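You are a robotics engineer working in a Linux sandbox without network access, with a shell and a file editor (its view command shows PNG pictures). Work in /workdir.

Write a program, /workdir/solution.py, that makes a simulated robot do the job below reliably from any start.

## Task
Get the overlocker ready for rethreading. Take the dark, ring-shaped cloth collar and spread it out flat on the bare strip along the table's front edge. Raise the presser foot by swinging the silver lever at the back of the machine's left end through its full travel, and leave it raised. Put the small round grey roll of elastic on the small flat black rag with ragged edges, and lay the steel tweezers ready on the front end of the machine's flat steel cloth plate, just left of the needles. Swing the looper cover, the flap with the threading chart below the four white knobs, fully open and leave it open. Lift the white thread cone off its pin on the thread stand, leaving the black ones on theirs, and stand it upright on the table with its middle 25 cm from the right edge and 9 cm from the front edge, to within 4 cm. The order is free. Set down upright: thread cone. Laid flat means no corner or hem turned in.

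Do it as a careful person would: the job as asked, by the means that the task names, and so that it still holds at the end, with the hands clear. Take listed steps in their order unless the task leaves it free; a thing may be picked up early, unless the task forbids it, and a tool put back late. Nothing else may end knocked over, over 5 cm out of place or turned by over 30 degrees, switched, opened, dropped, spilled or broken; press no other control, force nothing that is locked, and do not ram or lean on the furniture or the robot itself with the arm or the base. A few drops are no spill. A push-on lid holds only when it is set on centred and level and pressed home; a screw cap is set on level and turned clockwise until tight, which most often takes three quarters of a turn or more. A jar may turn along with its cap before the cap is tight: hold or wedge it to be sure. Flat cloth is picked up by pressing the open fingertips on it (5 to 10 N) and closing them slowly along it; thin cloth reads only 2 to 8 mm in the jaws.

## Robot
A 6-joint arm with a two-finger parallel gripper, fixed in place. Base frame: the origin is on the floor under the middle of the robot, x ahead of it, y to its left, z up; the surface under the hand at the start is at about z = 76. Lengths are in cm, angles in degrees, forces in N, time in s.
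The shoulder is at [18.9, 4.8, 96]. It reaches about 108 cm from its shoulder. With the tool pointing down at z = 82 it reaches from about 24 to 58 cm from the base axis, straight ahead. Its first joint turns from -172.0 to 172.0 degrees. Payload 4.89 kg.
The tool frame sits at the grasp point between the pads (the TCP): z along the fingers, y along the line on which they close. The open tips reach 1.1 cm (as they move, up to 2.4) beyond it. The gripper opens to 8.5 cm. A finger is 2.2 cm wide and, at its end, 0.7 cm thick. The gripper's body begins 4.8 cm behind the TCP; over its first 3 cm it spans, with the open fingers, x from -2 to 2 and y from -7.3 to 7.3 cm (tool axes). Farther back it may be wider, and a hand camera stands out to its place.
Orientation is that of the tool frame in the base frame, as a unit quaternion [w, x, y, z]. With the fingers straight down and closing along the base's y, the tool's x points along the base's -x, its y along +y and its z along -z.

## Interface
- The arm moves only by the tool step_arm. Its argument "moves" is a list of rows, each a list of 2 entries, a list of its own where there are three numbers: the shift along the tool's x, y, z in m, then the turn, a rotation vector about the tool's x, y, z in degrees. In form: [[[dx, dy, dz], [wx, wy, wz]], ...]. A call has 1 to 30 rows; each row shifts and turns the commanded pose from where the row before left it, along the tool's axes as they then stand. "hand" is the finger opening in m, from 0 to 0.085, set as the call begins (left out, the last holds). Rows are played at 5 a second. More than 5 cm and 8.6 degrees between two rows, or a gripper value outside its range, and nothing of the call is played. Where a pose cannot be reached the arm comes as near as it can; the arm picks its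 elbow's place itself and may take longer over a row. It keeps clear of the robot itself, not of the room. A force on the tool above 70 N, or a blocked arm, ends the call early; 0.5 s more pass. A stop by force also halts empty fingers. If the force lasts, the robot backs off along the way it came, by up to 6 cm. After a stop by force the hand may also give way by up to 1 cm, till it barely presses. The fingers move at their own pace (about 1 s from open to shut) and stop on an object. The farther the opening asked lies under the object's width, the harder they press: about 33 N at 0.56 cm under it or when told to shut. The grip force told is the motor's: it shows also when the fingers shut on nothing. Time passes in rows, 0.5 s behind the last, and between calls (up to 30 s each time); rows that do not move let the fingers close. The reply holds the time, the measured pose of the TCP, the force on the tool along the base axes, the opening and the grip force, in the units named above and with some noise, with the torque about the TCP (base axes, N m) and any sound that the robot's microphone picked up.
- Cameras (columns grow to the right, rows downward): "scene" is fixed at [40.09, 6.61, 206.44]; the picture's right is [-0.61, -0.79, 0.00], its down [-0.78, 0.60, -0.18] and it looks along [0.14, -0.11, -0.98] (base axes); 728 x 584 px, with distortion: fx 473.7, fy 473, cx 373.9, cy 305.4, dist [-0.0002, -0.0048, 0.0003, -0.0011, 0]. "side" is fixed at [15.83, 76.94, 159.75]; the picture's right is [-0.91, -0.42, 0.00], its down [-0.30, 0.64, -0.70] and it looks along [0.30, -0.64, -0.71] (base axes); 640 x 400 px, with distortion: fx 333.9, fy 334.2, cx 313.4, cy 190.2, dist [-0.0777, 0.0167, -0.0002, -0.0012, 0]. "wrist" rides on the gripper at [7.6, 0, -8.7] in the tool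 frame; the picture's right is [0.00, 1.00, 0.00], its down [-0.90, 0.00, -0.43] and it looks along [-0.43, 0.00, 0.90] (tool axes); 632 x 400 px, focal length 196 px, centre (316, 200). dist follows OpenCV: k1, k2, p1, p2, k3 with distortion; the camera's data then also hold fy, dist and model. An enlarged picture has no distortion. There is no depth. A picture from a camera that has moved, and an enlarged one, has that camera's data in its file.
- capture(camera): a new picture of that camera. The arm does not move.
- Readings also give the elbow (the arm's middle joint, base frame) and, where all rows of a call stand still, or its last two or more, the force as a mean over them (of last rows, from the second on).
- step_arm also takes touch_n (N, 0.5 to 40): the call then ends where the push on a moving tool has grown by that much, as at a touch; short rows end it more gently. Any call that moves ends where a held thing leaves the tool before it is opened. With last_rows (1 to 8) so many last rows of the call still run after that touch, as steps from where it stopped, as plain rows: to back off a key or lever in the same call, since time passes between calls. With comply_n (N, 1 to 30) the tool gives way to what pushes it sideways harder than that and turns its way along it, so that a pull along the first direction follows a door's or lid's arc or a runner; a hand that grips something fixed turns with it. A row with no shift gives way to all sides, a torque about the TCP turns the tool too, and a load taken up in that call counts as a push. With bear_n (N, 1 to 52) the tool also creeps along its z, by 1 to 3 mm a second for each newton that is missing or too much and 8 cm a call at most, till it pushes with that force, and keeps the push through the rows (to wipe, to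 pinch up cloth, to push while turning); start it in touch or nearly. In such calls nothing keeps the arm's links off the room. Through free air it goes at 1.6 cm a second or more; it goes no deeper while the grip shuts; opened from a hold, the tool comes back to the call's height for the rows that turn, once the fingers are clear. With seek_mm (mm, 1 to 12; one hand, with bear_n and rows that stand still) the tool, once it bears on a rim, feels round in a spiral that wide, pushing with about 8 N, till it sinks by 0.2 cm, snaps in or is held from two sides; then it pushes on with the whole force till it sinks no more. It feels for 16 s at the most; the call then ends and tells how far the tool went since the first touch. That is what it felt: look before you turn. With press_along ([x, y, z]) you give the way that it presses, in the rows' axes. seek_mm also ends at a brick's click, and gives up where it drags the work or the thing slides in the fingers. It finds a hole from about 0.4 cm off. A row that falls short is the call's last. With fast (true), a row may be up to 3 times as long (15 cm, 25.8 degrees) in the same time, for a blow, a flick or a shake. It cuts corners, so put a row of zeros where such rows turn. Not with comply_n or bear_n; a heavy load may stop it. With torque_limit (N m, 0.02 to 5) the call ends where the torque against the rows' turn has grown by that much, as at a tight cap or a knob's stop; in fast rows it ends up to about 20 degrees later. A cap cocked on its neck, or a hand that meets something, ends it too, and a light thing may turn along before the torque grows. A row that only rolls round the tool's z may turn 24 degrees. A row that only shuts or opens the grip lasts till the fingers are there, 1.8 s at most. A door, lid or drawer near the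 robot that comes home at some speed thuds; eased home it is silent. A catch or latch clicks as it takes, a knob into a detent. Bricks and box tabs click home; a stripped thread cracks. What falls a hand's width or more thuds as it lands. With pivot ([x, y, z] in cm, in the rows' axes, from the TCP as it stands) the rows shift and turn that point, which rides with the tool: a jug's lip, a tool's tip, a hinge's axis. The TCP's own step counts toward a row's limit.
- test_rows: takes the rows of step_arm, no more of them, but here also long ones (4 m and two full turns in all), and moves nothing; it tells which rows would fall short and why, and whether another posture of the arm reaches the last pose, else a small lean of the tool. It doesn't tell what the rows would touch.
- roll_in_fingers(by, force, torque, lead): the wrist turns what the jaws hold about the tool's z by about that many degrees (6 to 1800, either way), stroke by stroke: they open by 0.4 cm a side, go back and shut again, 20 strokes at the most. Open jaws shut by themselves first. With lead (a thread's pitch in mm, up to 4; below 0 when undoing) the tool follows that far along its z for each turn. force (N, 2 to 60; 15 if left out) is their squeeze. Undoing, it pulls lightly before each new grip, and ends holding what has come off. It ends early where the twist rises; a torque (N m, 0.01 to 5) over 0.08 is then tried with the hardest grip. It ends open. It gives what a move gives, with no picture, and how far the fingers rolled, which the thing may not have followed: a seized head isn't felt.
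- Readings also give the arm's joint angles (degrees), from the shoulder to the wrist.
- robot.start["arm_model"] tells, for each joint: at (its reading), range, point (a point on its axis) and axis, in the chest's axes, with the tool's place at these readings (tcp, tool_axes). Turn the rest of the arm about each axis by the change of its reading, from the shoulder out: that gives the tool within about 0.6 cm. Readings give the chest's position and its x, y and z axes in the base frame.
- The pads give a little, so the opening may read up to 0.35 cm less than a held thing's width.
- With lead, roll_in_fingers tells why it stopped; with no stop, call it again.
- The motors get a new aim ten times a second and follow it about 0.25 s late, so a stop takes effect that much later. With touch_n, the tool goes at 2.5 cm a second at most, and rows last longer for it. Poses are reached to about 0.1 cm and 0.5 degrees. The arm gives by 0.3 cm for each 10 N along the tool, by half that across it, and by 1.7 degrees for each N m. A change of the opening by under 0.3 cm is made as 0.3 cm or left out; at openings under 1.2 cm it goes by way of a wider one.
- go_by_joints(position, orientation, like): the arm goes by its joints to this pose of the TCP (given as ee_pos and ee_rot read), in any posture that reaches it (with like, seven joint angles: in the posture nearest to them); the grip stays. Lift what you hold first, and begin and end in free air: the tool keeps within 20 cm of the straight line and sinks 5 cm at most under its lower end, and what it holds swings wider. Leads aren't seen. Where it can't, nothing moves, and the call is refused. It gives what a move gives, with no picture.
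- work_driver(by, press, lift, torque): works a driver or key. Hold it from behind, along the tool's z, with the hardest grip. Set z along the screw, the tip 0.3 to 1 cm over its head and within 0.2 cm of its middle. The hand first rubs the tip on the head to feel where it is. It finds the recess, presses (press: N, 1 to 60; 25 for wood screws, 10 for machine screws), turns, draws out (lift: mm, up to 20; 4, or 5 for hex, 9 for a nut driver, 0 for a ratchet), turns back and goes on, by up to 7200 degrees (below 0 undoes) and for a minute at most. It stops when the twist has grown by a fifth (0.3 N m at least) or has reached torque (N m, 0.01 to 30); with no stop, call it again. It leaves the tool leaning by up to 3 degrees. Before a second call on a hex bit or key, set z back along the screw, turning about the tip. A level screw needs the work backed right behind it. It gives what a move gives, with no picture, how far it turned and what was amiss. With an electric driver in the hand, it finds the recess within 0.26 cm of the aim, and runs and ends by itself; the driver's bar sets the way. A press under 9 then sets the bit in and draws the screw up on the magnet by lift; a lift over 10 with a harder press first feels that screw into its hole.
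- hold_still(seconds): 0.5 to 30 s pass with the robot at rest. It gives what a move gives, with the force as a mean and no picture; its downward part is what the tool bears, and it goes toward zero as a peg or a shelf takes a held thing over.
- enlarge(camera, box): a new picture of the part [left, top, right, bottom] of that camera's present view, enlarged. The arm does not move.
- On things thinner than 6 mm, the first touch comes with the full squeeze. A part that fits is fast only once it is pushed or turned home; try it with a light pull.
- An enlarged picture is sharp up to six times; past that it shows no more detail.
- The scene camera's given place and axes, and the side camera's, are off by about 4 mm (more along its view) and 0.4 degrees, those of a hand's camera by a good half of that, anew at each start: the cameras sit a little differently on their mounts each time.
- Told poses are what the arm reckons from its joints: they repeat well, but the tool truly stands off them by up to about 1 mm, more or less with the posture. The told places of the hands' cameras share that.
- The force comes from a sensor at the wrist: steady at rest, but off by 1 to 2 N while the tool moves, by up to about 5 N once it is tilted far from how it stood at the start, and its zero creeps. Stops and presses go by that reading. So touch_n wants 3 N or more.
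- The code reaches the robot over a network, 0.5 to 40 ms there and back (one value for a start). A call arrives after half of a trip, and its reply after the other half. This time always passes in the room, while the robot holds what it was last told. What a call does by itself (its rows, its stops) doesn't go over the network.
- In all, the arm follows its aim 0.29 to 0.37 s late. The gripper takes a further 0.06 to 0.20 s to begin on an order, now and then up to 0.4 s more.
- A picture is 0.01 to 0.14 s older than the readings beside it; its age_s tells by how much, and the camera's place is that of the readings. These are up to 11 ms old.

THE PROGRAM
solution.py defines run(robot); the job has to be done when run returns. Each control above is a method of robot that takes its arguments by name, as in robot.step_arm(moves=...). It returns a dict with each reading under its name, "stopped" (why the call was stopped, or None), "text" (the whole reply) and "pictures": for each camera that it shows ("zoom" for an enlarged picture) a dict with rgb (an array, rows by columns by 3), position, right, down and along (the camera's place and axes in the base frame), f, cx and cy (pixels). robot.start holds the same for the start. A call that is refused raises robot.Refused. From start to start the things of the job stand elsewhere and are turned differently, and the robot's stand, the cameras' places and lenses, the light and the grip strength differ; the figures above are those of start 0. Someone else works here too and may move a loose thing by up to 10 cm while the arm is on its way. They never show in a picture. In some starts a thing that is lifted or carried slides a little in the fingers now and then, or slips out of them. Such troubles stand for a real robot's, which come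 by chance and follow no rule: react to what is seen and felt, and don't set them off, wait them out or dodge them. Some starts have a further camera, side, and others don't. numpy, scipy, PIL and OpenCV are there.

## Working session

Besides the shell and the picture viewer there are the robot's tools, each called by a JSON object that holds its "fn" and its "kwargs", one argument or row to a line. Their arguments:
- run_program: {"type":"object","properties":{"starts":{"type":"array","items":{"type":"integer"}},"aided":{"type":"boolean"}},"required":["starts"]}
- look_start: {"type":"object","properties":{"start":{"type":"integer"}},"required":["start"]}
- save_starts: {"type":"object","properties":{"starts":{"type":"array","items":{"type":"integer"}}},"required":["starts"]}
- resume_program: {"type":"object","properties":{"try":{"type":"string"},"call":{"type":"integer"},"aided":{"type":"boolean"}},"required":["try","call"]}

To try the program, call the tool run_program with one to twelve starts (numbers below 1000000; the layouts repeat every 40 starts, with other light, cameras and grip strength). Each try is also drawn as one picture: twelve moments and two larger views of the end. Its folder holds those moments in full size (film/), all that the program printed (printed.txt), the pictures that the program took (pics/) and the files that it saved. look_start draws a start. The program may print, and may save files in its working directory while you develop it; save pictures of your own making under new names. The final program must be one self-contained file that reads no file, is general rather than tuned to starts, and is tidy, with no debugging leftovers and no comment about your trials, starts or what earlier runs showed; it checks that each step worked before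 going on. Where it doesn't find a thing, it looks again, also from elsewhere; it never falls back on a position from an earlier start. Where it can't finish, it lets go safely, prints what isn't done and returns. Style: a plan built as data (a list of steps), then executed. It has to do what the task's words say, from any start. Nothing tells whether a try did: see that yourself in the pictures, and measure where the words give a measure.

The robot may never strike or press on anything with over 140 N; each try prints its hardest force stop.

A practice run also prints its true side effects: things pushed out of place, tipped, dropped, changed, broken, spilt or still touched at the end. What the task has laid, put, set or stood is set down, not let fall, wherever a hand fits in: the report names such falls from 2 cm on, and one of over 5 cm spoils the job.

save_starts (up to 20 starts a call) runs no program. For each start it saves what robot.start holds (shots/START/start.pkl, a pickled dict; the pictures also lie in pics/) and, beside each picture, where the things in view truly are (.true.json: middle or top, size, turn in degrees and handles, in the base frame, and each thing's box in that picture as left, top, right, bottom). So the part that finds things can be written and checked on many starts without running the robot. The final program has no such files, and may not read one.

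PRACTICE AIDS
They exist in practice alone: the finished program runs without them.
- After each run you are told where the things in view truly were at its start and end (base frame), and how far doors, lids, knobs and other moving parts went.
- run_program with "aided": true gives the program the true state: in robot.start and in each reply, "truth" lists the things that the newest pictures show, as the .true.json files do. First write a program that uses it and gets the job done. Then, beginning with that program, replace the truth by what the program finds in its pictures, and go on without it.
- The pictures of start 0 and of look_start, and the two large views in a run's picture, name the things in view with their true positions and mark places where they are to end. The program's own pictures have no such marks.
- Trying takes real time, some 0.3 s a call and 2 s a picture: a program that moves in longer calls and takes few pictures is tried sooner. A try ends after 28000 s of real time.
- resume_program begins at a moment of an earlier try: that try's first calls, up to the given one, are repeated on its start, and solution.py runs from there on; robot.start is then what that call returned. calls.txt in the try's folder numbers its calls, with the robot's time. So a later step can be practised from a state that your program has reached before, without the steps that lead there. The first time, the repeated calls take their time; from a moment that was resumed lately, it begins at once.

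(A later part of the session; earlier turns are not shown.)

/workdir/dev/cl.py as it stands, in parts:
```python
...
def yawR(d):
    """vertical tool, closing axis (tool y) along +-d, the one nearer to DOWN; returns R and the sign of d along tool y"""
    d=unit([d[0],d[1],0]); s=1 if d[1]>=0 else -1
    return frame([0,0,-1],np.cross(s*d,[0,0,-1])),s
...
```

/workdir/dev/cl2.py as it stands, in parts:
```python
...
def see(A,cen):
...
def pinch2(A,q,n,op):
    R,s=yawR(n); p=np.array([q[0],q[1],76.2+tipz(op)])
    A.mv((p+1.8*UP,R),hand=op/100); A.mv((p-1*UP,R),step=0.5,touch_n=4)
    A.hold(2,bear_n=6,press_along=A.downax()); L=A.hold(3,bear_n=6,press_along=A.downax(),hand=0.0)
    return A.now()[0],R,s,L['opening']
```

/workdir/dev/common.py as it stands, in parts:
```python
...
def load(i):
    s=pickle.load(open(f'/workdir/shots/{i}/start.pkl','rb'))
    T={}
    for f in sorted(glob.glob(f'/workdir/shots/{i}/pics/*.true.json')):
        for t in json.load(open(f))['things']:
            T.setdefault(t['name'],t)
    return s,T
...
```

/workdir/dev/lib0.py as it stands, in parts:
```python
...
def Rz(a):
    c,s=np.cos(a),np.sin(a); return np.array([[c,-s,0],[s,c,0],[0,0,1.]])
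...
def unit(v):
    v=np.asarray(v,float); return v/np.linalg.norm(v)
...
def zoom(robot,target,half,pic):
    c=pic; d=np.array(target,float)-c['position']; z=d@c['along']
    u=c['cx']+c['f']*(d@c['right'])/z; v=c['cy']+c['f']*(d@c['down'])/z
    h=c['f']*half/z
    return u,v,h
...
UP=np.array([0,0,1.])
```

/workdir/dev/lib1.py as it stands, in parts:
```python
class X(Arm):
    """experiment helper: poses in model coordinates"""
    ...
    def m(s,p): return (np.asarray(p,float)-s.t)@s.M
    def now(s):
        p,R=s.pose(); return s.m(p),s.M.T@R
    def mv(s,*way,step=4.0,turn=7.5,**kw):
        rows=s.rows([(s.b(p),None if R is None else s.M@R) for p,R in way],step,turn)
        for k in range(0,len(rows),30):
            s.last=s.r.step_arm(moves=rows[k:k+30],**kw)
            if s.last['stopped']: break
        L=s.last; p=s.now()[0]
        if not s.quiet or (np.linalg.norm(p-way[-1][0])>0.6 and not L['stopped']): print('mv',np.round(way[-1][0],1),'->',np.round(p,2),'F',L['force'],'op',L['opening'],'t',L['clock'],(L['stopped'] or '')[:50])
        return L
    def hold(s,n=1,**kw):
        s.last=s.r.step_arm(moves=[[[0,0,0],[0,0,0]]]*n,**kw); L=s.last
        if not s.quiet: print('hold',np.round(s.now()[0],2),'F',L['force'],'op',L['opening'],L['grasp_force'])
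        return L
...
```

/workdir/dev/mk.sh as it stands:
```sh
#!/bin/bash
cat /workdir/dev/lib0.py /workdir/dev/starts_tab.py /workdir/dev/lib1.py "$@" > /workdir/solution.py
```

{"fn": "run_program", "kwargs": {
  "starts": [8,10,13,16],
  "aided": true
}}

```text
start 8: the program ran to its end; ended at 387 s after 229 calls; force stops 0; side effects: none; picture: runs/016_start8/film.png
truly, at the start (base frame, cm): collar middle [63.3, 8.1, 80.2], its own corners [[61.8, 10.7, 76.1], [60.1, 3.6, 77.1], [66.8, 3.4, 82.6], [68.8, 12.5, 76.3]], 67% lying open; sewing table front top [35.5, 1.0, 76.0], turned -90.0 degrees; foot lifter lever middle [83.0, 4.8, 95.0], turned to -0.0 degrees (shut 0.0, open 40.0); elastic roll middle [53.0, -22.9, 76.6], turned 179.0 degrees; rag middle [60.3, -37.3, 76.2], its own corners [[58.2, -28.6, 76.1], [55.4, -43.9, 76.2], [66.0, -44.8, 76.1], [64.4, -30.1, 76.1]], 100% lying open; tweezers middle [45.7, -18.7, 76.4], turned 61.0 degrees; cloth plate top [66.0, 3.0, 82.5], turned -90.0 degrees; looper cover middle [66.7, -13.3, 84.5], turned to -0.0 degrees (shut 0.0, open 80.0); part-used thread cone middle [78.2, -47.4, 98.4], turned -30.0 degrees; lamp head middle [65.2, -2.2, 108.6], turned to 0.0 degrees (shut -50.0, open 50.0); foot pressure screw middle [75.8, -1.0, 100.6], turned to 0.0 degrees (shut -180.0, open 180.0)
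truly, at the end (base frame, cm): collar middle [36.1, 30.2, 76.5], its own corners [[35.2, 36.6, 76.1], [41.2, 28.6, 77.4], [37.9, 28.1, 76.8], [30.5, 37.7, 76.1]], 83% lying open; sewing table front top [35.5, 1.0, 76.0], turned -90.0 degrees; foot lifter lever middle [83.0, 4.8, 95.0], turned to -0.0 degrees (shut 0.0, open 40.0); elastic roll middle [53.0, -22.9, 76.6], turned 179.0 degrees; rag middle [60.3, -37.3, 76.2], its own corners [[58.2, -28.6, 76.1], [55.4, -43.9, 76.2], [66.0, -44.8, 76.1], [64.4, -30.1, 76.1]], 100% lying open; tweezers middle [45.7, -18.7, 76.4], turned 61.0 degrees; cloth plate top [66.0, 3.0, 82.5], turned -90.0 degrees; looper cover middle [66.7, -13.3, 84.5], turned to -0.0 degrees (shut 0.0, open 80.0); part-used thread cone middle [78.2, -47.4, 98.4], turned -30.0 degrees; shirt front piece middle [66.5, 28.0, 76.3], its own corners [[54.1, 39.9, 76.3], [57.5, 16.8, 76.3], [83.1, 21.8, 76.1], [72.7, 37.2, 76.5]], 100% lying open; lamp head middle [65.2, -2.2, 108.6], turned to 0.0 degrees (shut -50.0, open 50.0); needle bar middle [69.1, -1.6, 87.6], slid to 0.0 (shut 0.0, open 2.0)
truly, parts that move: foot lifter lever turns from 0 (shut) to 40 (open) degrees: -0 at the start, -0 to -0 on the way, -0 at the end; looper cover turns from 0 (shut) to 80 (open) degrees: -0 at the start, -0 to -0 on the way, -0 at the end; lamp head turns from -50 (shut) to 50 (open) degrees: 0 at the start, 0 to 0 on the way, 0 at the end; foot pressure screw turns from -180 (shut) to 180 (open) degrees: 0 at the start, 0 to 0 on the way, 0 at the end; left needle tension knob turns from -120 (shut) to 120 (open) degrees: 0 at the start, 0 to 0 on the way, 0 at the end; right needle tension knob turns from -120 (shut) to 120 (open) degrees: 0 at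 the start, 0 to 0 on the way, 0 at the end; needle bar slides from 0 (shut) to 20 (open) mm: 0 at the start, 0 to 0 on the way, 0 at the end; upper looper tension knob turns from -120 (shut) to 120 (open) degrees: 0 at the start, 0 to 0 on the way, 0 at the end
0 {'first': (62.2, -6.3, 2.4, None), 'grip': 0.23} -> err 6.8 open 1.00 top 78.1 area 120 t 32.1
1 {'which': 'tip', 'inset': 1.5, 'shk': 'y', 'grip': 0.0} -> err 6.6 open 1.00 top 78.1 area 117 t 60.2
2 {'which': 'tip', 'inset': 1.5, 'shk': None, 'grip': 0.0} -> err 6.5 open 1.00 top 78.0 area 117 t 83.2
3 {'which': 'tip', 'inset': 0.5, 'shk': None, 'grip': 0.23} -> err 8.0 open 0.98 top 77.7 area 113 t 105.0
4 {'which': 'tip', 'inset': 0.5, 'shk': None, 'grip': 0.23} -> err 7.9 open 0.86 top 78.4 area 103 t 127.5
5 {'which': 'tip', 'inset': 1.5, 'shk': None, 'grip': 0.29} -> err 8.1 open 0.73 top 79.0 area 87 t 151.2
6 {'which': 'tip', 'inset': 0.5, 'shk': 'y', 'grip': 0.23} -> err 7.1 open 0.76 top 79.3 area 90 t 178.7
7 {'which': 'tip', 'inset': 0.5, 'shk': 'y', 'grip': 0.23} -> err 6.8 open 0.74 top 79.4 area 89 t 206.3
8 {'which': 'tip', 'inset': 0.5, 'shk': 'y', 'grip': 0.23} -> err 7.0 open 0.75 top 79.3 area 89 t 233.8
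9 {'which': 'tip', 'inset': 1.5, 'shk': None, 'grip': 0.21} -> err 8.1 open 0.97 top 78.0 area 113 t 256.1
10 {'which': 'tip', 'inset': 0.5, 'shk': 'y', 'grip': 0.23} -> err 8.9 open 0.73 top 78.7 area 92 t 284.1
11 {'which': 'tip', 'inset': 1.5, 'shk': None, 'grip': 0.36} -> err 8.6 open 0.77 top 78.4 area 92 t 306.7
12 {'which': 'tip', 'inset': 1.5, 'shk': None, 'grip': 0.52} -> err 8.4 open 0.82 top 78.2 area 98 t 332.9
13 {'which': 'tip', 'inset': 0.5, 'shk': 'y', 'grip': 0.31} -> err 7.8 open 0.82 top 78.8 area 98 t 360.4
{'which': 'tip', 'inset': 1.5, 'shk': None, 'grip': 0.57} -> err 7.8 open 0.83 top 78.6 area 102

start 10: the program ran to its end; ended at 393 s after 244 calls; force stops 0; side effects: none; picture: runs/016_start10/film.png
truly, at the start (base frame, cm): collar middle [63.3, 8.1, 80.2], its own corners [[61.8, 10.7, 76.1], [60.1, 3.6, 77.1], [66.8, 3.4, 82.6], [68.8, 12.4, 76.3]], 67% lying open; sewing table front top [35.5, 1.0, 76.0], turned -90.0 degrees; foot lifter lever middle [83.0, 4.8, 95.0], turned to -0.0 degrees (shut 0.0, open 40.0); elastic roll middle [46.5, -11.4, 76.6], turned -48.0 degrees; rag middle [60.2, -37.3, 76.2], its own corners [[58.2, -28.6, 76.1], [55.3, -43.9, 76.2], [65.9, -44.8, 76.1], [64.4, -30.1, 76.1]], 100% lying open; tweezers middle [57.2, -17.4, 76.4], turned -82.0 degrees; cloth plate top [66.0, 3.0, 82.5], turned -90.0 degrees; looper cover middle [66.7, -13.4, 84.5], turned to -0.0 degrees (shut 0.0, open 80.0); part-used thread cone middle [78.2, -47.4, 98.4], turned -30.0 degrees; lamp head middle [65.2, -2.2, 108.6], turned to 0.0 degrees (shut -50.0, open 50.0); foot pressure screw middle [75.8, -1.0, 100.6], turned to 0.0 degrees (shut -180.0, open 180.0); left needle tension knob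 middle [65.8, -9.9, 93.7], turned to 0.0 degrees (shut -120.0, open 120.0)
truly, at the end (base frame, cm): collar middle [45.5, 33.6, 76.4], its own corners [[45.2, 40.8, 76.2], [37.4, 32.0, 76.1], [44.4, 28.9, 76.2], [53.9, 39.2, 76.1]], 100% lying open; sewing table front top [35.5, 1.0, 76.0], turned -90.0 degrees; foot lifter lever middle [83.0, 4.8, 95.0], turned to -0.0 degrees (shut 0.0, open 40.0); elastic roll middle [46.5, -11.4, 76.6], turned -48.0 degrees; rag middle [60.2, -37.3, 76.2], its own corners [[58.2, -28.6, 76.1], [55.3, -43.9, 76.2], [65.9, -44.8, 76.1], [64.4, -30.1, 76.1]], 100% lying open; tweezers middle [57.2, -17.4, 76.4], turned -82.0 degrees; cloth plate top [66.0, 3.0, 82.5], turned -90.0 degrees; looper cover middle [66.7, -13.4, 84.5], turned to -0.0 degrees (shut 0.0, open 80.0); part-used thread cone middle [78.2, -47.4, 98.4], turned -30.0 degrees; shirt front piece middle [65.1, 29.0, 76.4], its own corners [[53.6, 40.1, 76.1], [56.5, 17.3, 76.3], [81.9, 23.4, 76.1], [70.8, 38.4, 76.5]], 100% lying open; half-sewn raglan front middle [82.0, 51.0, 76.3], its own corners [[52.6, 71.5, 73.3], [53.8, 40.2, 76.7], [112.7, 28.1, 76.3], [107.1, 60.1, 76.1]], 99% lying open; needle bar middle [69.1, -1.6, 87.6], slid to 0.0 (shut 0.0, open 2.0); lamp head middle [65.2, -2.2, 108.6], turned to 0.0 degrees (shut -50.0, open 50.0); foot pressure screw middle [75.8, -1.0, 100.6], turned to 0.0 degrees (shut -180.0, open 180.0); presser foot middle [74.9, -1.6, 84.7], slid to -0.0 (shut 0.0, open 0.8)
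truly, parts that move: foot lifter lever turns from 0 (shut) to 40 (open) degrees: -0 at the start, -0 to -0 on the way, -0 at the end; looper cover turns from 0 (shut) to 80 (open) degrees: -0 at the start, -0 to -0 on the way, -0 at the end; lamp head turns from -50 (shut) to 50 (open) degrees: 0 at the start, 0 to 0 on the way, 0 at the end; foot pressure screw turns from -180 (shut) to 180 (open) degrees: 0 at the start, 0 to 0 on the way, 0 at the end; left needle tension knob turns from -120 (shut) to 120 (open) degrees: 0 at the start, 0 to 0 on the way, 0 at the end; right needle tension knob turns from -120 (shut) to 120 (open) degrees: 0 at the start, 0 to 0 on the way, 0 at the end; needle bar slides from 0 (shut) to 20 (open) mm: 0 at the start, 0 to 0 on the way, 0 at the end; upper looper tension knob turns from -120 (shut) to 120 (open) degrees: 0 at the start, 0 to 0 on the way, 0 at the end
0 {'first': (62.2, -7.3, 2.2, None), 'grip': 0.16} -> err 4.1 open 1.00 top 78.1 area 116 t 27.3
1 {'which': 'tip', 'inset': 1.5, 'shk': None, 'grip': 0.29} -> err 5.3 open 1.00 top 78.1 area 115 t 48.8
2 {'which': 'tip', 'inset': 0.5, 'shk': 'v', 'grip': 0.2} -> err 7.1 open 0.98 top 78.6 area 118 t 75.4
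3 {'which': 'tip', 'inset': 0.5, 'shk': 'y', 'grip': 0.4} -> err 6.9 open 1.00 top 78.2 area 120 t 102.1
4 {'which': 'tip', 'inset': 1.5, 'shk': None, 'grip': 0.2} -> err 9.0 open 0.90 top 78.3 area 108 t 123.9
5 {'which': 'tip', 'inset': 1.5, 'shk': None, 'grip': 0.4} -> err 3.7 open 1.00 top 77.9 area 119 t 146.3
6 {'which': 'tip', 'inset': 1.5, 'shk': None, 'grip': 0.0} -> err 3.5 open 1.00 top 77.8 area 124 t 169.9
7 {'which': 'tip', 'inset': 0.5, 'shk': 'y', 'grip': 0.0} -> err 3.6 open 1.00 top 77.8 area 124 t 198.1
8 {'which': 'tip', 'inset': 0.5, 'shk': 'v', 'grip': 0.0} -> err 3.7 open 1.00 top 77.7 area 124 t 226.2
9 {'which': 'tip', 'inset': 0.5, 'shk': None, 'grip': 0.0} -> err 3.7 open 1.00 top 77.6 area 124 t 250.8
10 {'which': 'tip', 'inset': 0.5, 'shk': 'v', 'grip': 0.0} -> err 3.8 open 1.00 top 77.6 area 124 t 279.5
11 {'which': 'tip', 'inset': 1.5, 'shk': 'y', 'grip': 0.0} -> err 3.6 open 1.00 top 77.6 area 124 t 313.2
12 {'which': 'tip', 'inset': 1.5, 'shk': None, 'grip': 0.0} -> err 3.6 open 1.00 top 77.6 area 124 t 338.1
13 {'which': 'tip', 'inset': 0.5, 'shk': 'v', 'grip': 0.0} -> err 3.6 open 1.00 top 77.6 area 124 t 368.4
{'which': 'tip', 'inset': 1.5, 'shk': None, 'grip': 0.0} -> err 3.5 open 1.00 top 77.7 area 125

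start 13: the program ran to its end; ended at 407 s after 246 calls; force stops 0; side effects: none; picture: runs/016_start13/film.png
truly, at the start (base frame, cm): collar middle [63.3, 8.1, 80.2], its own corners [[61.8, 10.7, 76.1], [60.1, 3.6, 77.1], [66.8, 3.4, 82.6], [68.8, 12.4, 76.3]], 67% lying open; sewing table front top [35.5, 1.0, 76.0], turned -90.0 degrees; foot lifter lever middle [83.0, 4.8, 95.0], turned to -0.0 degrees (shut 0.0, open 40.0); elastic roll middle [52.3, -15.0, 76.6], turned -13.0 degrees; rag middle [60.2, -37.3, 76.2], its own corners [[58.2, -28.6, 76.1], [55.3, -43.9, 76.2], [65.9, -44.8, 76.1], [64.4, -30.1, 76.1]], 100% lying open; tweezers middle [40.8, -11.6, 76.4], turned 130.0 degrees; cloth plate top [66.0, 3.0, 82.5], turned -90.0 degrees; looper cover middle [66.7, -13.4, 84.5], turned to -0.0 degrees (shut 0.0, open 80.0); part-used thread cone middle [78.2, -47.4, 98.4], turned -30.0 degrees
truly, at the end (base frame, cm): collar middle [39.0, 36.9, 76.4], its own corners [[33.0, 38.1, 76.8], [39.7, 29.0, 76.2], [39.8, 33.5, 76.1], [35.3, 46.7, 76.1]], 100% lying open; sewing table front top [35.5, 1.0, 76.0], turned -90.0 degrees; foot lifter lever middle [83.0, 4.8, 95.0], turned to -0.0 degrees (shut 0.0, open 40.0); elastic roll middle [52.3, -15.0, 76.6], turned -13.0 degrees; rag middle [60.2, -37.3, 76.2], its own corners [[58.2, -28.6, 76.1], [55.3, -43.9, 76.2], [65.9, -44.8, 76.1], [64.4, -30.1, 76.1]], 100% lying open; tweezers middle [40.8, -11.6, 76.4], turned 130.0 degrees; cloth plate top [66.0, 3.0, 82.5], turned -90.0 degrees; looper cover middle [66.7, -13.4, 84.5], turned to -0.0 degrees (shut 0.0, open 80.0); part-used thread cone middle [78.2, -47.4, 98.4], turned -30.0 degrees; shirt front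 piece middle [66.5, 28.0, 76.3], its own corners [[54.1, 39.9, 76.3], [57.5, 16.7, 76.3], [83.1, 21.7, 76.1], [72.7, 37.2, 76.5]], 100% lying open; half-sewn raglan front middle [82.3, 51.1, 76.3], its own corners [[52.4, 71.4, 73.6], [54.0, 40.0, 76.1], [113.1, 28.2, 76.4], [107.4, 60.2, 76.1]], 99% lying open
truly, parts that move: foot lifter lever turns from 0 (shut) to 40 (open) degrees: -0 at the start, -0 to -0 on the way, -0 at the end; looper cover turns from 0 (shut) to 80 (open) degrees: -0 at the start, -0 to -0 on the way, -0 at the end; lamp head turns from -50 (shut) to 50 (open) degrees: 0 at the start, 0 to 0 on the way, 0 at the end; left needle tension knob turns from -120 (shut) to 120 (open) degrees: 0 at the start, 0 to 0 on the way, 0 at the end; right needle tension knob turns from -120 (shut) to 120 (open) degrees: 0 at the start, 0 to 0 on the way, 0 at the end; foot pressure screw turns from -180 (shut) to 180 (open) degrees: 0 at the start, 0 to 0 on the way, 0 at the end; needle bar slides from 0 (shut) to 20 (open) mm: 0 at the start, 0 to 0 on the way, 0 at the end; upper looper tension knob turns from -120 (shut) to 120 (open) degrees: 0 at the start, 0 to 0 on the way, 0 at the end
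0 {'first': (62.2, -6.3, 2.4, 'v'), 'grip': 0.25} -> err 3.4 open 1.00 top 78.4 area 118 t 34.7
1 {'which': 'tip', 'inset': 1.5, 'shk': None, 'grip': 0.0} -> err 3.1 open 1.00 top 78.3 area 118 t 61.5
2 {'which': 'tip', 'inset': 1.5, 'shk': None, 'grip': 0.43} -> err 7.9 open 1.00 top 78.5 area 119 t 87.9
3 {'which': 'tip', 'inset': 0.5, 'shk': 'y', 'grip': 0.0} -> err 7.4 open 1.00 top 77.7 area 125 t 116.5
4 {'which': 'tip', 'inset': 1.5, 'shk': 'v', 'grip': 0.0} -> err 7.5 open 1.00 top 77.6 area 127 t 144.3
5 {'which': 'tip', 'inset': 1.5, 'shk': 'y', 'grip': 0.0} -> err 7.4 open 1.00 top 77.6 area 127 t 172.5
6 {'which': 'tip', 'inset': 0.5, 'shk': None, 'grip': 0.0} -> err 7.4 open 1.00 top 77.7 area 127 t 195.1
7 {'which': 'tip', 'inset': 0.5, 'shk': 'y', 'grip': 0.0} -> err 7.3 open 1.00 top 77.7 area 127 t 224.4
8 {'which': 'tip', 'inset': 0.5, 'shk': 'y', 'grip': 0.19} -> err 8.8 open 0.91 top 78.0 area 114 t 252.9
9 {'which': 'tip', 'inset': 0.5, 'shk': 'v', 'grip': 0.0} -> err 7.9 open 1.00 top 77.7 area 122 t 280.1
10 {'which': 'tip', 'inset': 1.5, 'shk': None, 'grip': 0.0} -> err 7.5 open 1.00 top 77.5 area 125 t 303.1
11 {'which': 'tip', 'inset': 0.5, 'shk': None, 'grip': 0.0} -> err 7.2 open 1.00 top 77.5 area 127 t 325.6
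12 {'which': 'tip', 'inset': 0.5, 'shk': 'v', 'grip': 0.0} -> err 7.2 open 1.00 top 77.5 area 126 t 354.0
13 {'which': 'tip', 'inset': 0.5, 'shk': None, 'grip': 0.0} -> err 6.7 open 1.00 top 77.5 area 124 t 378.0
{'which': 'tip', 'inset': 0.5, 'shk': 'v', 'grip': 0.0} -> err 6.8 open 1.00 top 77.5 area 123

start 16: the program ran to its end; ended at 400 s after 255 calls; force stops 0; side effects: none; picture: runs/016_start16/film.png
truly, at the start (base frame, cm): collar middle [63.3, 8.1, 80.2], its own corners [[61.8, 10.7, 76.1], [60.1, 3.6, 77.1], [66.8, 3.4, 82.6], [68.8, 12.4, 76.3]], 67% lying open; sewing table front top [35.5, 1.0, 76.0], turned -90.0 degrees; foot lifter lever middle [83.0, 4.8, 95.0], turned to -0.0 degrees (shut 0.0, open 40.0); elastic roll middle [45.1, -12.8, 76.6], turned -109.0 degrees; rag middle [60.2, -37.3, 76.2], its own corners [[58.2, -28.6, 76.1], [55.3, -43.9, 76.2], [65.9, -44.8, 76.1], [64.4, -30.1, 76.1]], 100% lying open; tweezers middle [57.2, -17.4, 76.4], turned -82.0 degrees; cloth plate top [66.0, 3.0, 82.5], turned -90.0 degrees; looper cover middle [66.7, -13.4, 84.5], turned to -0.0 degrees (shut 0.0, open 80.0); part-used thread cone middle [78.2, -47.4, 98.4], turned -30.0 degrees; lamp head middle [65.2, -2.2, 108.6], turned to 0.0 degrees (shut -50.0, open 50.0)
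truly, at the end (base frame, cm): collar middle [30.2, 37.1, 76.4], its own corners [[31.3, 43.2, 76.1], [36.4, 33.0, 76.9], [33.8, 35.0, 76.1], [22.4, 44.0, 76.3]], 95% lying open; sewing table front top [35.5, 1.0, 76.0], turned -90.0 degrees; foot lifter lever middle [83.0, 4.8, 95.0], turned to -0.0 degrees (shut 0.0, open 40.0); elastic roll middle [45.1, -12.8, 76.6], turned -109.0 degrees; rag middle [60.2, -37.3, 76.2], its own corners [[58.2, -28.6, 76.1], [55.3, -43.9, 76.2], [65.9, -44.8, 76.1], [64.4, -30.1, 76.1]], 100% lying open; tweezers middle [57.2, -17.4, 76.4], turned -82.0 degrees; cloth plate top [66.0, 3.0, 82.5], turned -90.0 degrees; looper cover middle [66.7, -13.4, 84.5], turned to -0.0 degrees (shut 0.0, open 80.0); part-used thread cone middle [78.2, -47.4, 98.4], turned -30.0 degrees; shirt front piece middle [66.5, 28.0, 76.3], its own corners [[54.1, 39.9, 76.3], [57.5, 16.7, 76.3], [83.1, 21.7, 76.1], [72.7, 37.2, 76.5]], 100% lying open
truly, parts that move: foot lifter lever turns from 0 (shut) to 40 (open) degrees: -0 at the start, -0 to -0 on the way, -0 at the end; looper cover turns from 0 (shut) to 80 (open) degrees: -0 at the start, -0 to -0 on the way, -0 at the end; lamp head turns from -50 (shut) to 50 (open) degrees: 0 at the start, 0 to 0 on the way, 0 at the end; left needle tension knob turns from -120 (shut) to 120 (open) degrees: 0 at the start, 0 to 0 on the way, 0 at the end; right needle tension knob turns from -120 (shut) to 120 (open) degrees: 0 at the start, 0 to 0 on the way, 0 at the end; foot pressure screw turns from -180 (shut) to 180 (open) degrees: 0 at the start, 0 to 0 on the way, 0 at the end; upper looper tension knob turns from -120 (shut) to 120 (open) degrees: 0 at the start, 0 to 0 on the way, 0 at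 the end; needle bar slides from 0 (shut) to 20 (open) mm: 0 at the start, 0 to 0 on the way, 0 at the end
0 {'first': (62.2, -7.3, 2.2, 'y'), 'grip': 0.2} -> err 0.9 open 1.00 top 78.8 area 121 t 32.1
1 {'which': 'narrow', 'inset': 1.5, 'shk': None, 'grip': 0.2} -> err 0.0 open 1.00 top 77.6 area 132 t 56.7
2 {'which': 'wide', 'inset': 0.5, 'shk': None, 'grip': 0.2} -> err 8.0 open 0.83 top 79.0 area 98 t 79.1
3 {'which': 'tip', 'inset': 0.5, 'shk': 'v', 'grip': 0.29} -> err 8.9 open 0.81 top 78.0 area 94 t 105.9
4 {'which': 'tip', 'inset': 0.5, 'shk': 'v', 'grip': 0.32} -> err 9.4 open 0.68 top 77.8 area 75 t 131.7
5 {'which': 'tip', 'inset': 0.5, 'shk': 'y', 'grip': 0.32} -> err 9.4 open 0.81 top 78.6 area 97 t 158.5
6 {'which': 'tip', 'inset': 0.5, 'shk': None, 'grip': 0.32} -> err 8.1 open 0.95 top 78.5 area 109 t 179.6
7 {'which': 'tip', 'inset': 1.5, 'shk': None, 'grip': 0.0} -> err 7.9 open 0.92 top 77.7 area 113 t 205.6
8 {'which': 'tip', 'inset': 0.5, 'shk': 'v', 'grip': 0.0} -> err 7.5 open 0.95 top 77.7 area 112 t 232.6
9 {'which': 'tip', 'inset': 1.5, 'shk': None, 'grip': 0.0} -> err 7.7 open 0.94 top 77.6 area 111 t 256.2
10 {'which': 'tip', 'inset': 1.5, 'shk': 'y', 'grip': 0.0} -> err 7.6 open 0.96 top 77.6 area 113 t 285.1
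11 {'which': 'tip', 'inset': 1.5, 'shk': 'y', 'grip': 0.0} -> err 7.7 open 0.96 top 77.6 area 113 t 314.2
12 {'which': 'tip', 'inset': 0.5, 'shk': 'y', 'grip': 0.0} -> err 7.5 open 0.98 top 77.7 area 114 t 342.2
13 {'which': 'tip', 'inset': 1.5, 'shk': 'y', 'grip': 0.0} -> err 7.9 open 0.93 top 77.5 area 112 t 371.1
{'which': 'tip', 'inset': 0.5, 'shk': 'y', 'grip': 0.0} -> err 7.8 open 0.95 top 77.6 area 113
```

```bash
cd /workdir; cat > dev/showlog.py <<'E'
import sys,pickle,cv2,numpy as np
rows=[]; cols=int(sys.argv[1])
tiles=[]
for d in sys.argv[2:]:
    L=pickle.load(open(f'/workdir/runs/{d}/log.pkl','rb'))
    for k,(a,S) in enumerate(L):
        im=(255*(S['im'][:,:,::-1]/255.)**0.5).astype(np.uint8).copy()
        px=lambda p:tuple(int(v) for v in ((np.array(p[:2])-S['o'])/0.1)[::-1])
        for i,c in enumerate(S['C']): cv2.putText(im,str(i),px(c),0,0.4,(0,255,0),1)
        if 'q' in S: cv2.arrowedLine(im,px(S['q']),px(S['q']+2*S['n']),(0,0,255),1,tipLength=0.3); cv2.circle(im,px(S['q']),2,(0,0,255),-1)
        cv2.putText(im,'%d e%.1f g%.2f %s'%(k,S['err'],a.get('grip',0),a.get('shk') or ''),(2,12),0,0.4,(200,0,0),1); tiles.append(im)
    while len(tiles)%cols: tiles.append(tiles[0]*0)
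cv2.imwrite('/workdir/dev/m.png',np.vstack([np.hstack(tiles[k:k+cols]) for k in range(0,len(tiles),cols)]))
E
python3 dev/showlog.py 8 016_start8 016_start10 016_start13
```

```text
(no output)
```

View /workdir/dev/m.png

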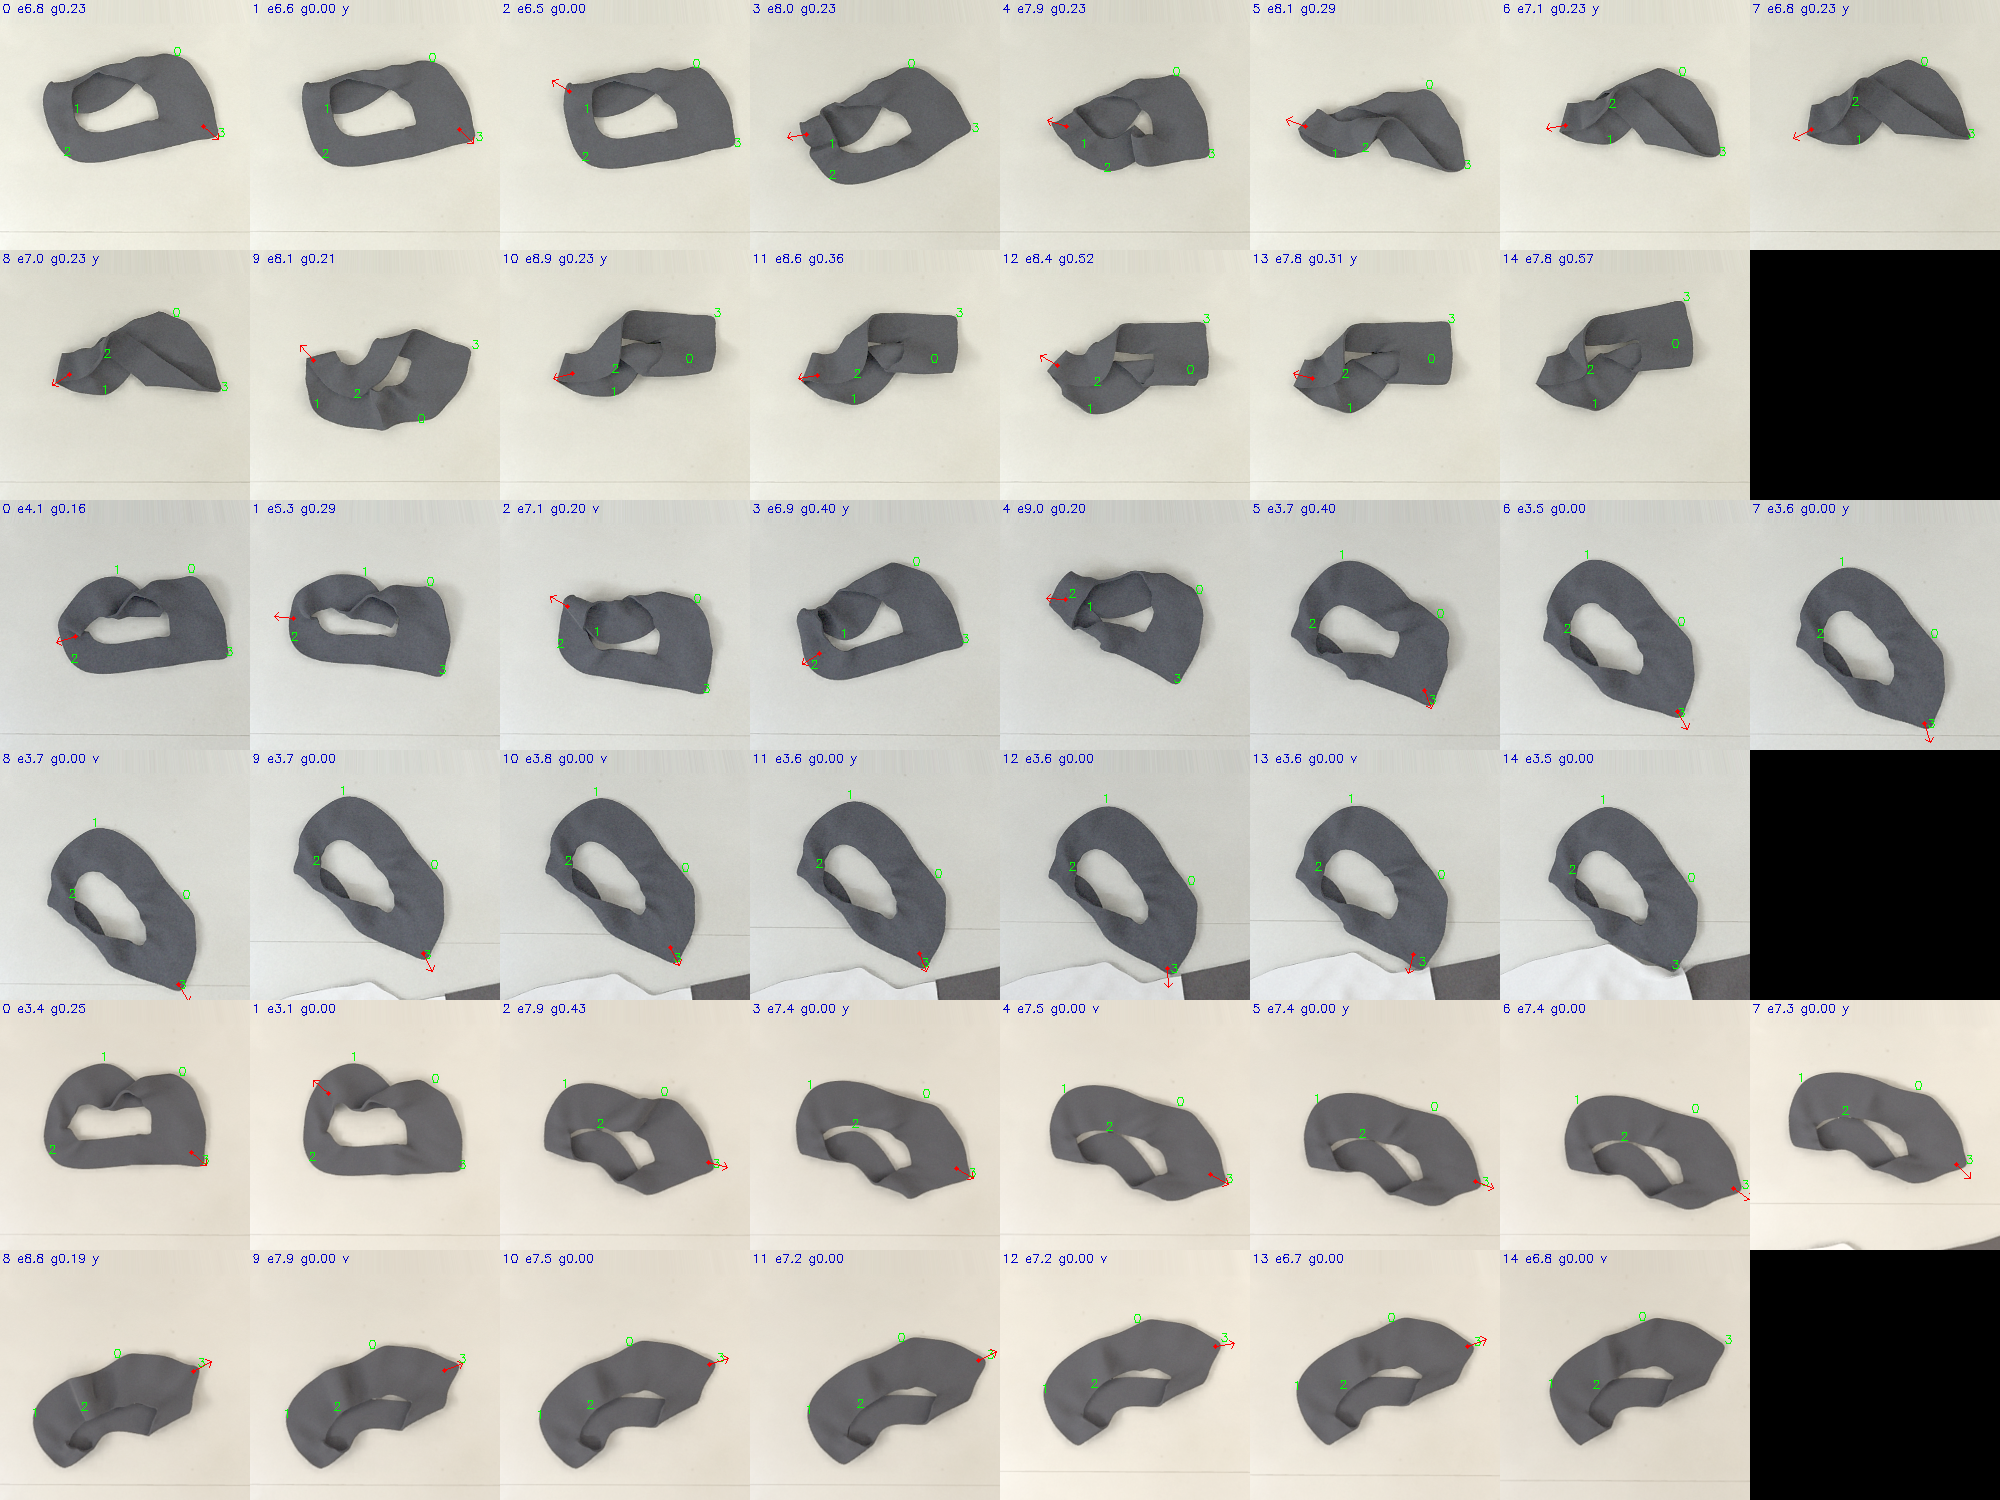

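```bash
cd /workdir; python3 - <<'E'
import cv2,glob,json,numpy as np
rows=[]
for s in (8,10,13,16):
    fs=[f for f in sorted(glob.glob(f'runs/016_start{s}/pics/*zoom.png'))][:5]
    ims=[cv2.resize((255*(cv2.imread(f)/255.)**0.5).astype(np.uint8),(640,400))[20:380,140:500] for f in fs]
    rows.append(np.hstack(ims))
cv2.imwrite('dev/m.png',np.vstack(rows))
E
```

```text
(no output)
```

View /workdir/dev/m.png

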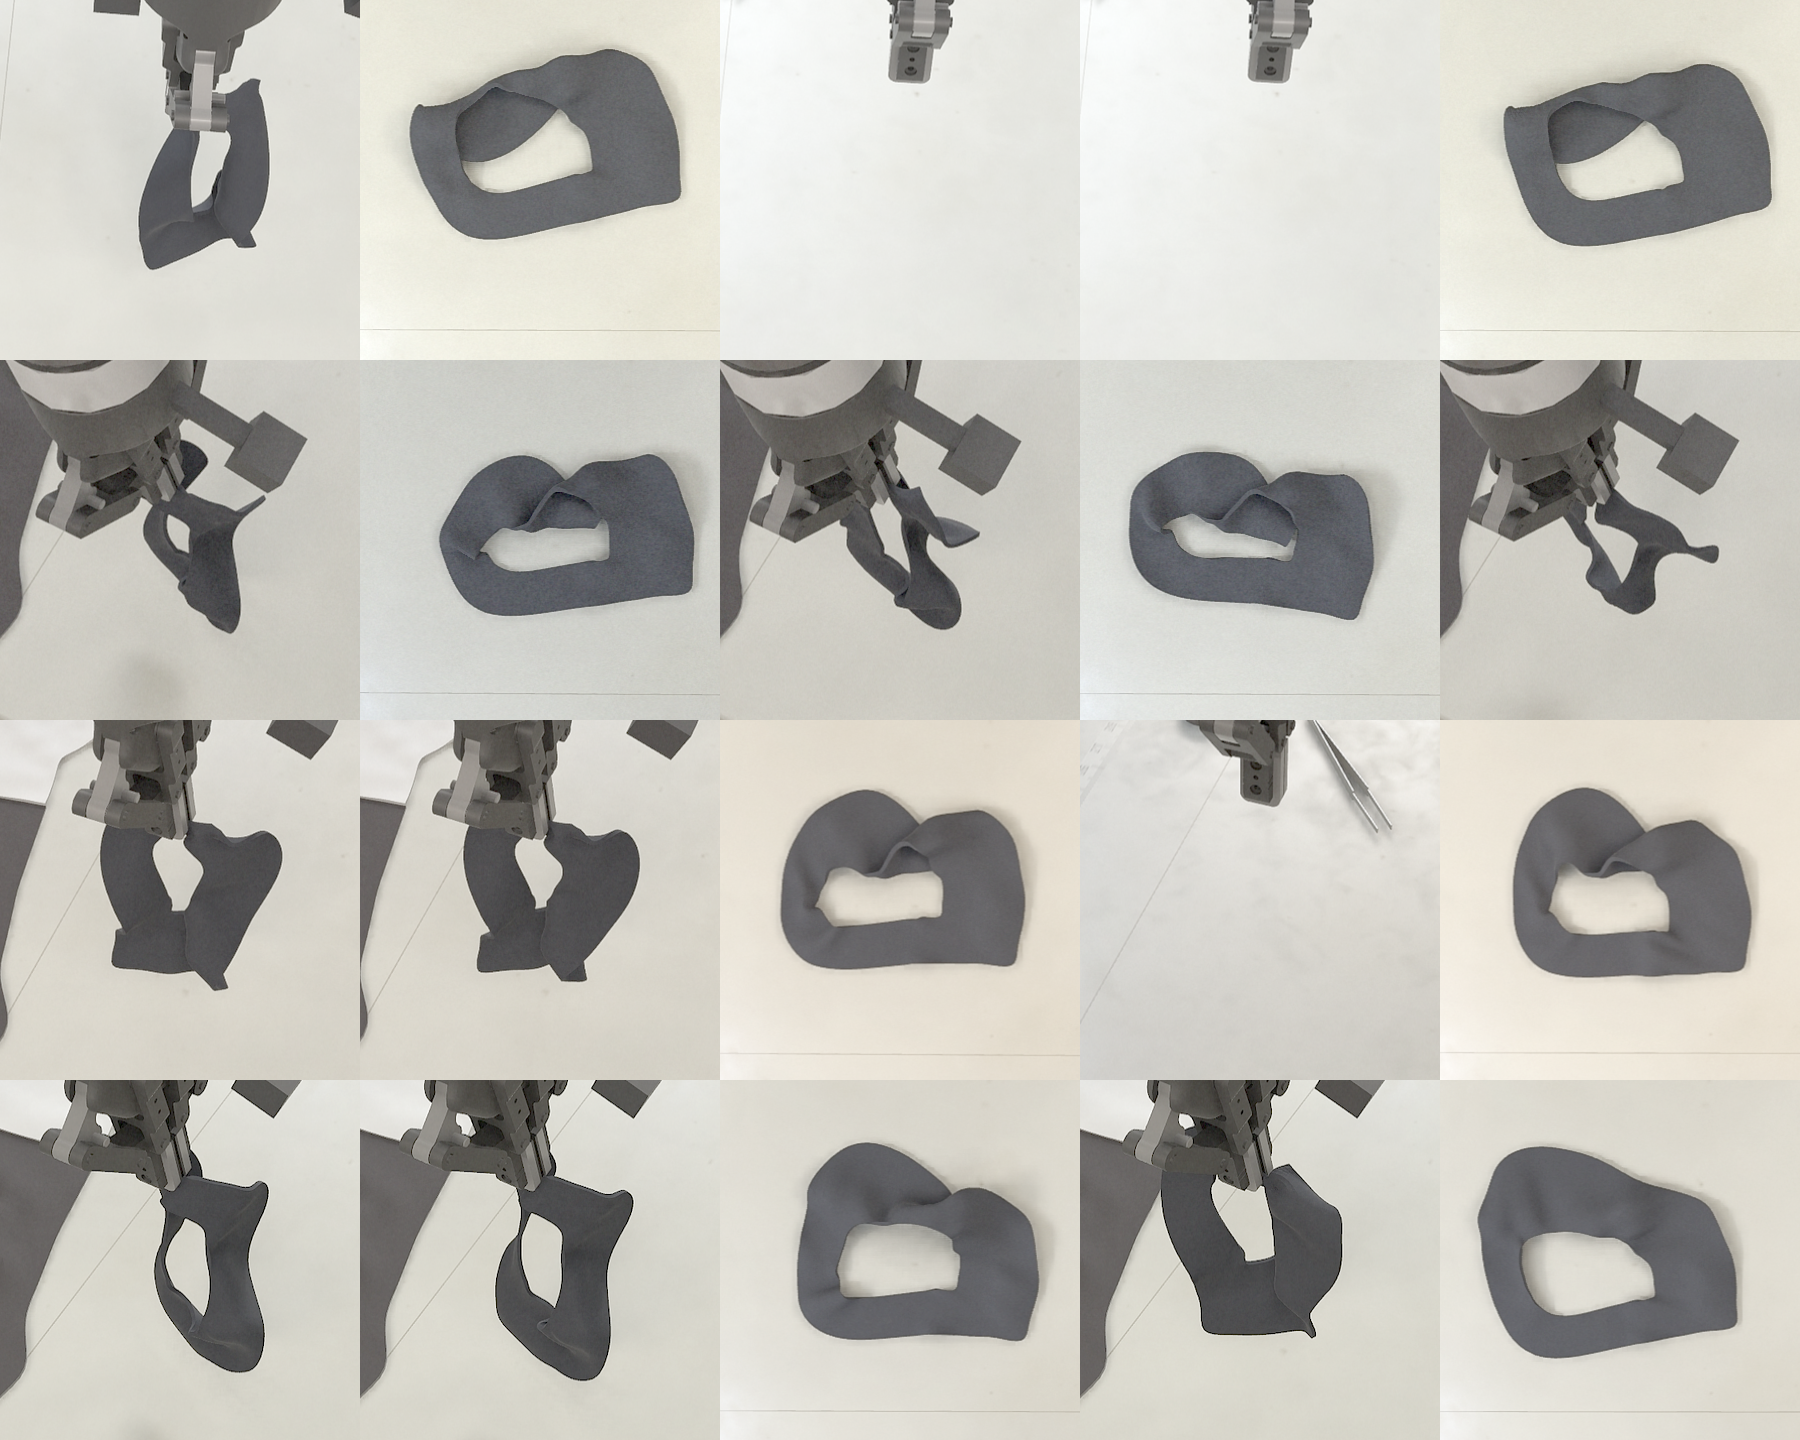

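```bash
cd /workdir; for s in 8 13 16; do grep -n enlarge runs/016_start$s/calls.txt | head -7 | tr '\n' ';'; echo; done; cat > dev/e11.py <<'E'
def rec(log,act,S):
    log.append((act,S)); pickle.dump(log,open('log.pkl','wb'))
    open('log.txt','a').write('%d %s -> err %.1f open %.2f top %.1f area %.0f\n'%(len(log)-1,act,S['err'],S['open'],S['top'],S['area']))
def slide(A,q,d,L,bear=5,step=1.5):
    R,s=yawR(d); p=np.array([q[0],q[1],78.6])
    A.mv((p+1.8*UP,R),hand=0.0); A.mv((p-1*UP,R),step=0.5,touch_n=3)
    A.mv((A.now()[0]+np.r_[d,0]*L,R),step=step,bear_n=bear); A.mv((A.now()[0]+4*UP,R))
def run(robot):
    A=X(robot,8); A.quiet=True; A.tr=lambda *a:None; log=[]; S=see(A,[38,22]); rec(log,{},S)
    # slide away from c1, pressing the far band
    C=S['C'][:,:2]; d=unit([1,0.35]); q=C[2]*0.6+C[3]*0.4-d*1.5; S['q']=q; S['n']=d
    slide(A,q,d,5); S=see(A,S['mid']+d*5); rec(log,{'a':'slide'},S)
    for k in range(2):
        C=S['C'][:,:2]; d=unit([-0.3,1]); q=(C[0]+C[3])/2-d*1.5; S['q']=q; S['n']=d
        slide(A,q,d,8,step=3); S=see(A,S['mid']+d*8); rec(log,{'a':'slide'},S)
    # pinch the far band, lift a little and drag
    for h in (2,5):
        C=S['C'][:,:2]; e=unit(C[3]-C[2]); n=np.array([e[1],-e[0]]); n*=np.sign(n@(C[2]-S['mid'])); q=C[2]*0.6+C[3]*0.4-n*1.3; S['q']=q; S['n']=n
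        p,R,s,g=pinch2(A,q,n,2.4); d=np.array([0,-1.,0]); R2=yawR([0,1])[0]
        from scipy.spatial.transform import Rotation as Rr
        A.mv((p+UP*h+np.r_[n,0]*h,R),step=1.5)
        a=np.arctan2(np.cross(n,d[:2]),n@d[:2]); R2=Rz(a)@R if abs(a)<2.3 else R
        A.mv(([40,p[1]-6,p[2]+h],R2),([38,p[1]-14,p[2]+h],R2),([38,p[1]-14-h,p[2]+0.7],R2),step=2)
        A.mv((A.now()[0]-2*UP,R2),step=0.4,touch_n=4); A.hold(3,bear_n=4,hand=0.024); A.mv((A.now()[0]+4*UP,R2))
        S=see(A,[38,p[1]-10-h]); rec(log,{'a':'drag','h':h,'grip':g},S)
E
dev/mk.sh dev/cl.py dev/cl2.py dev/e11.py
```

```text
9:9 22.1 s enlarge;15:15 32.1 s enlarge;23:23 44.6 s enlarge;26:26 49.9 s enlarge;32:32 60.2 s enlarge;40:40 73.2 s enlarge;46:46 83.3 s enlarge;
9:9 19.9 s enlarge;12:12 24.6 s enlarge;18:18 34.7 s enlarge;26:26 51.4 s enlarge;32:32 61.5 s enlarge;40:40 77.8 s enlarge;46:46 87.9 s enlarge;
9:9 17.3 s enlarge;12:12 22.5 s enlarge;18:18 32.1 s enlarge;26:26 47.0 s enlarge;32:32 56.7 s enlarge;40:40 68.4 s enlarge;46:46 78.1 s enlarge;
```

{"fn": "resume_program", "kwargs": {
  "try": "016_start8",
  "call": 14,
  "aided": true
}}

```text
start 8: the program ran to its end; ended at 100 s after 44 calls; force stops 0; side effects: none; picture: runs/017_start8/film.png
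truly, at the start (base frame, cm): collar middle [63.3, 8.1, 80.2], its own corners [[61.8, 10.7, 76.1], [60.1, 3.6, 77.1], [66.8, 3.4, 82.6], [68.8, 12.5, 76.3]], 67% lying open; sewing table front top [35.5, 1.0, 76.0], turned -90.0 degrees; foot lifter lever middle [83.0, 4.8, 95.0], turned to -0.0 degrees (shut 0.0, open 40.0); elastic roll middle [53.0, -22.9, 76.6], turned 179.0 degrees; rag middle [60.3, -37.3, 76.2], its own corners [[58.2, -28.6, 76.1], [55.4, -43.9, 76.2], [66.0, -44.8, 76.1], [64.4, -30.1, 76.1]], 100% lying open; tweezers middle [45.7, -18.7, 76.4], turned 61.0 degrees; cloth plate top [66.0, 3.0, 82.5], turned -90.0 degrees; looper cover middle [66.7, -13.3, 84.5], turned to -0.0 degrees (shut 0.0, open 80.0); part-used thread cone middle [78.2, -47.4, 98.4], turned -30.0 degrees; lamp head middle [65.2, -2.2, 108.6], turned to 0.0 degrees (shut -50.0, open 50.0); foot pressure screw middle [75.8, -1.0, 100.6], turned to 0.0 degrees (shut -180.0, open 180.0)
truly, at the end (base frame, cm): collar middle [36.8, 31.0, 76.8], its own corners [[41.1, 36.1, 76.1], [38.1, 32.3, 77.2], [31.6, 26.5, 76.3], [44.2, 27.4, 76.1]], 91% lying open; sewing table front top [35.5, 1.0, 76.0], turned -90.0 degrees; foot lifter lever middle [83.0, 4.8, 95.0], turned to -0.0 degrees (shut 0.0, open 40.0); elastic roll middle [53.0, -22.9, 76.6], turned 179.0 degrees; rag middle [60.3, -37.3, 76.2], its own corners [[58.2, -28.6, 76.1], [55.4, -43.9, 76.2], [66.0, -44.8, 76.1], [64.4, -30.1, 76.1]], 100% lying open; tweezers middle [45.7, -18.7, 76.4], turned 61.0 degrees; cloth plate top [66.0, 3.0, 82.5], turned -90.0 degrees; looper cover middle [66.7, -13.3, 84.5], turned to -0.0 degrees (shut 0.0, open 80.0); part-used thread cone middle [78.2, -47.4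, 98.4], turned -30.0 degrees; shirt front piece middle [66.5, 28.0, 76.3], its own corners [[54.1, 39.9, 76.3], [57.5, 16.8, 76.3], [83.1, 21.8, 76.1], [72.7, 37.2, 76.5]], 100% lying open; lamp head middle [65.2, -2.2, 108.6], turned to 0.0 degrees (shut -50.0, open 50.0); needle bar middle [69.1, -1.6, 87.6], slid to 0.0 (shut 0.0, open 2.0); foot pressure screw middle [75.8, -1.0, 100.6], turned to 0.0 degrees (shut -180.0, open 180.0)
truly, parts that move: foot lifter lever turns from 0 (shut) to 40 (open) degrees: -0 at the start, -0 to -0 on the way, -0 at the end; looper cover turns from 0 (shut) to 80 (open) degrees: -0 at the start, -0 to -0 on the way, -0 at the end; lamp head turns from -50 (shut) to 50 (open) degrees: 0 at the start, 0 to 0 on the way, 0 at the end; foot pressure screw turns from -180 (shut) to 180 (open) degrees: 0 at the start, 0 to 0 on the way, 0 at the end; left needle tension knob turns from -120 (shut) to 120 (open) degrees: 0 at the start, 0 to 0 on the way, 0 at the end; right needle tension knob turns from -120 (shut) to 120 (open) degrees: 0 at the start, 0 to 0 on the way, 0 at the end; needle bar slides from 0 (shut) to 20 (open) mm: 0 at the start, 0 to 0 on the way, 0 at the end; upper looper tension knob turns from -120 (shut) to 120 (open) degrees: 0 at the start, 0 to 0 on the way, 0 at the end
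mv [38.  22.7 79.3] -> [40.48 35.28 80.47] F [-0.1, 0.3, -0.1] op 0.21 t 68.2 
mv [40.5 35.3 78.5] -> [40.53 35.22 80.49] F [0.0, 0.3, 0.0] op 0.21 t 69.0 
mv [40.5 35.2 84.2] -> [40.61 35.13 80.19] F [0.1, -0.1, 0.1] op 2.39 t 71.6
```

```bash
cd /workdir; cat runs/017_start8/log.txt; python3 dev/showlog.py 6 017_start8
```

```text
0 {} -> err 6.8 open 1.00 top 78.1 area 120
1 {'a': 'slide'} -> err 5.2 open 1.00 top 78.3 area 118
2 {'a': 'slide'} -> err 6.5 open 1.00 top 78.0 area 116
3 {'a': 'slide'} -> err 6.5 open 1.00 top 78.0 area 117
4 {'a': 'drag', 'h': 2, 'grip': 0.21} -> err 6.5 open 0.90 top 78.7 area 106
5 {'a': 'drag', 'h': 5, 'grip': 0.29} -> err 9.9 open 0.91 top 78.2 area 109
```

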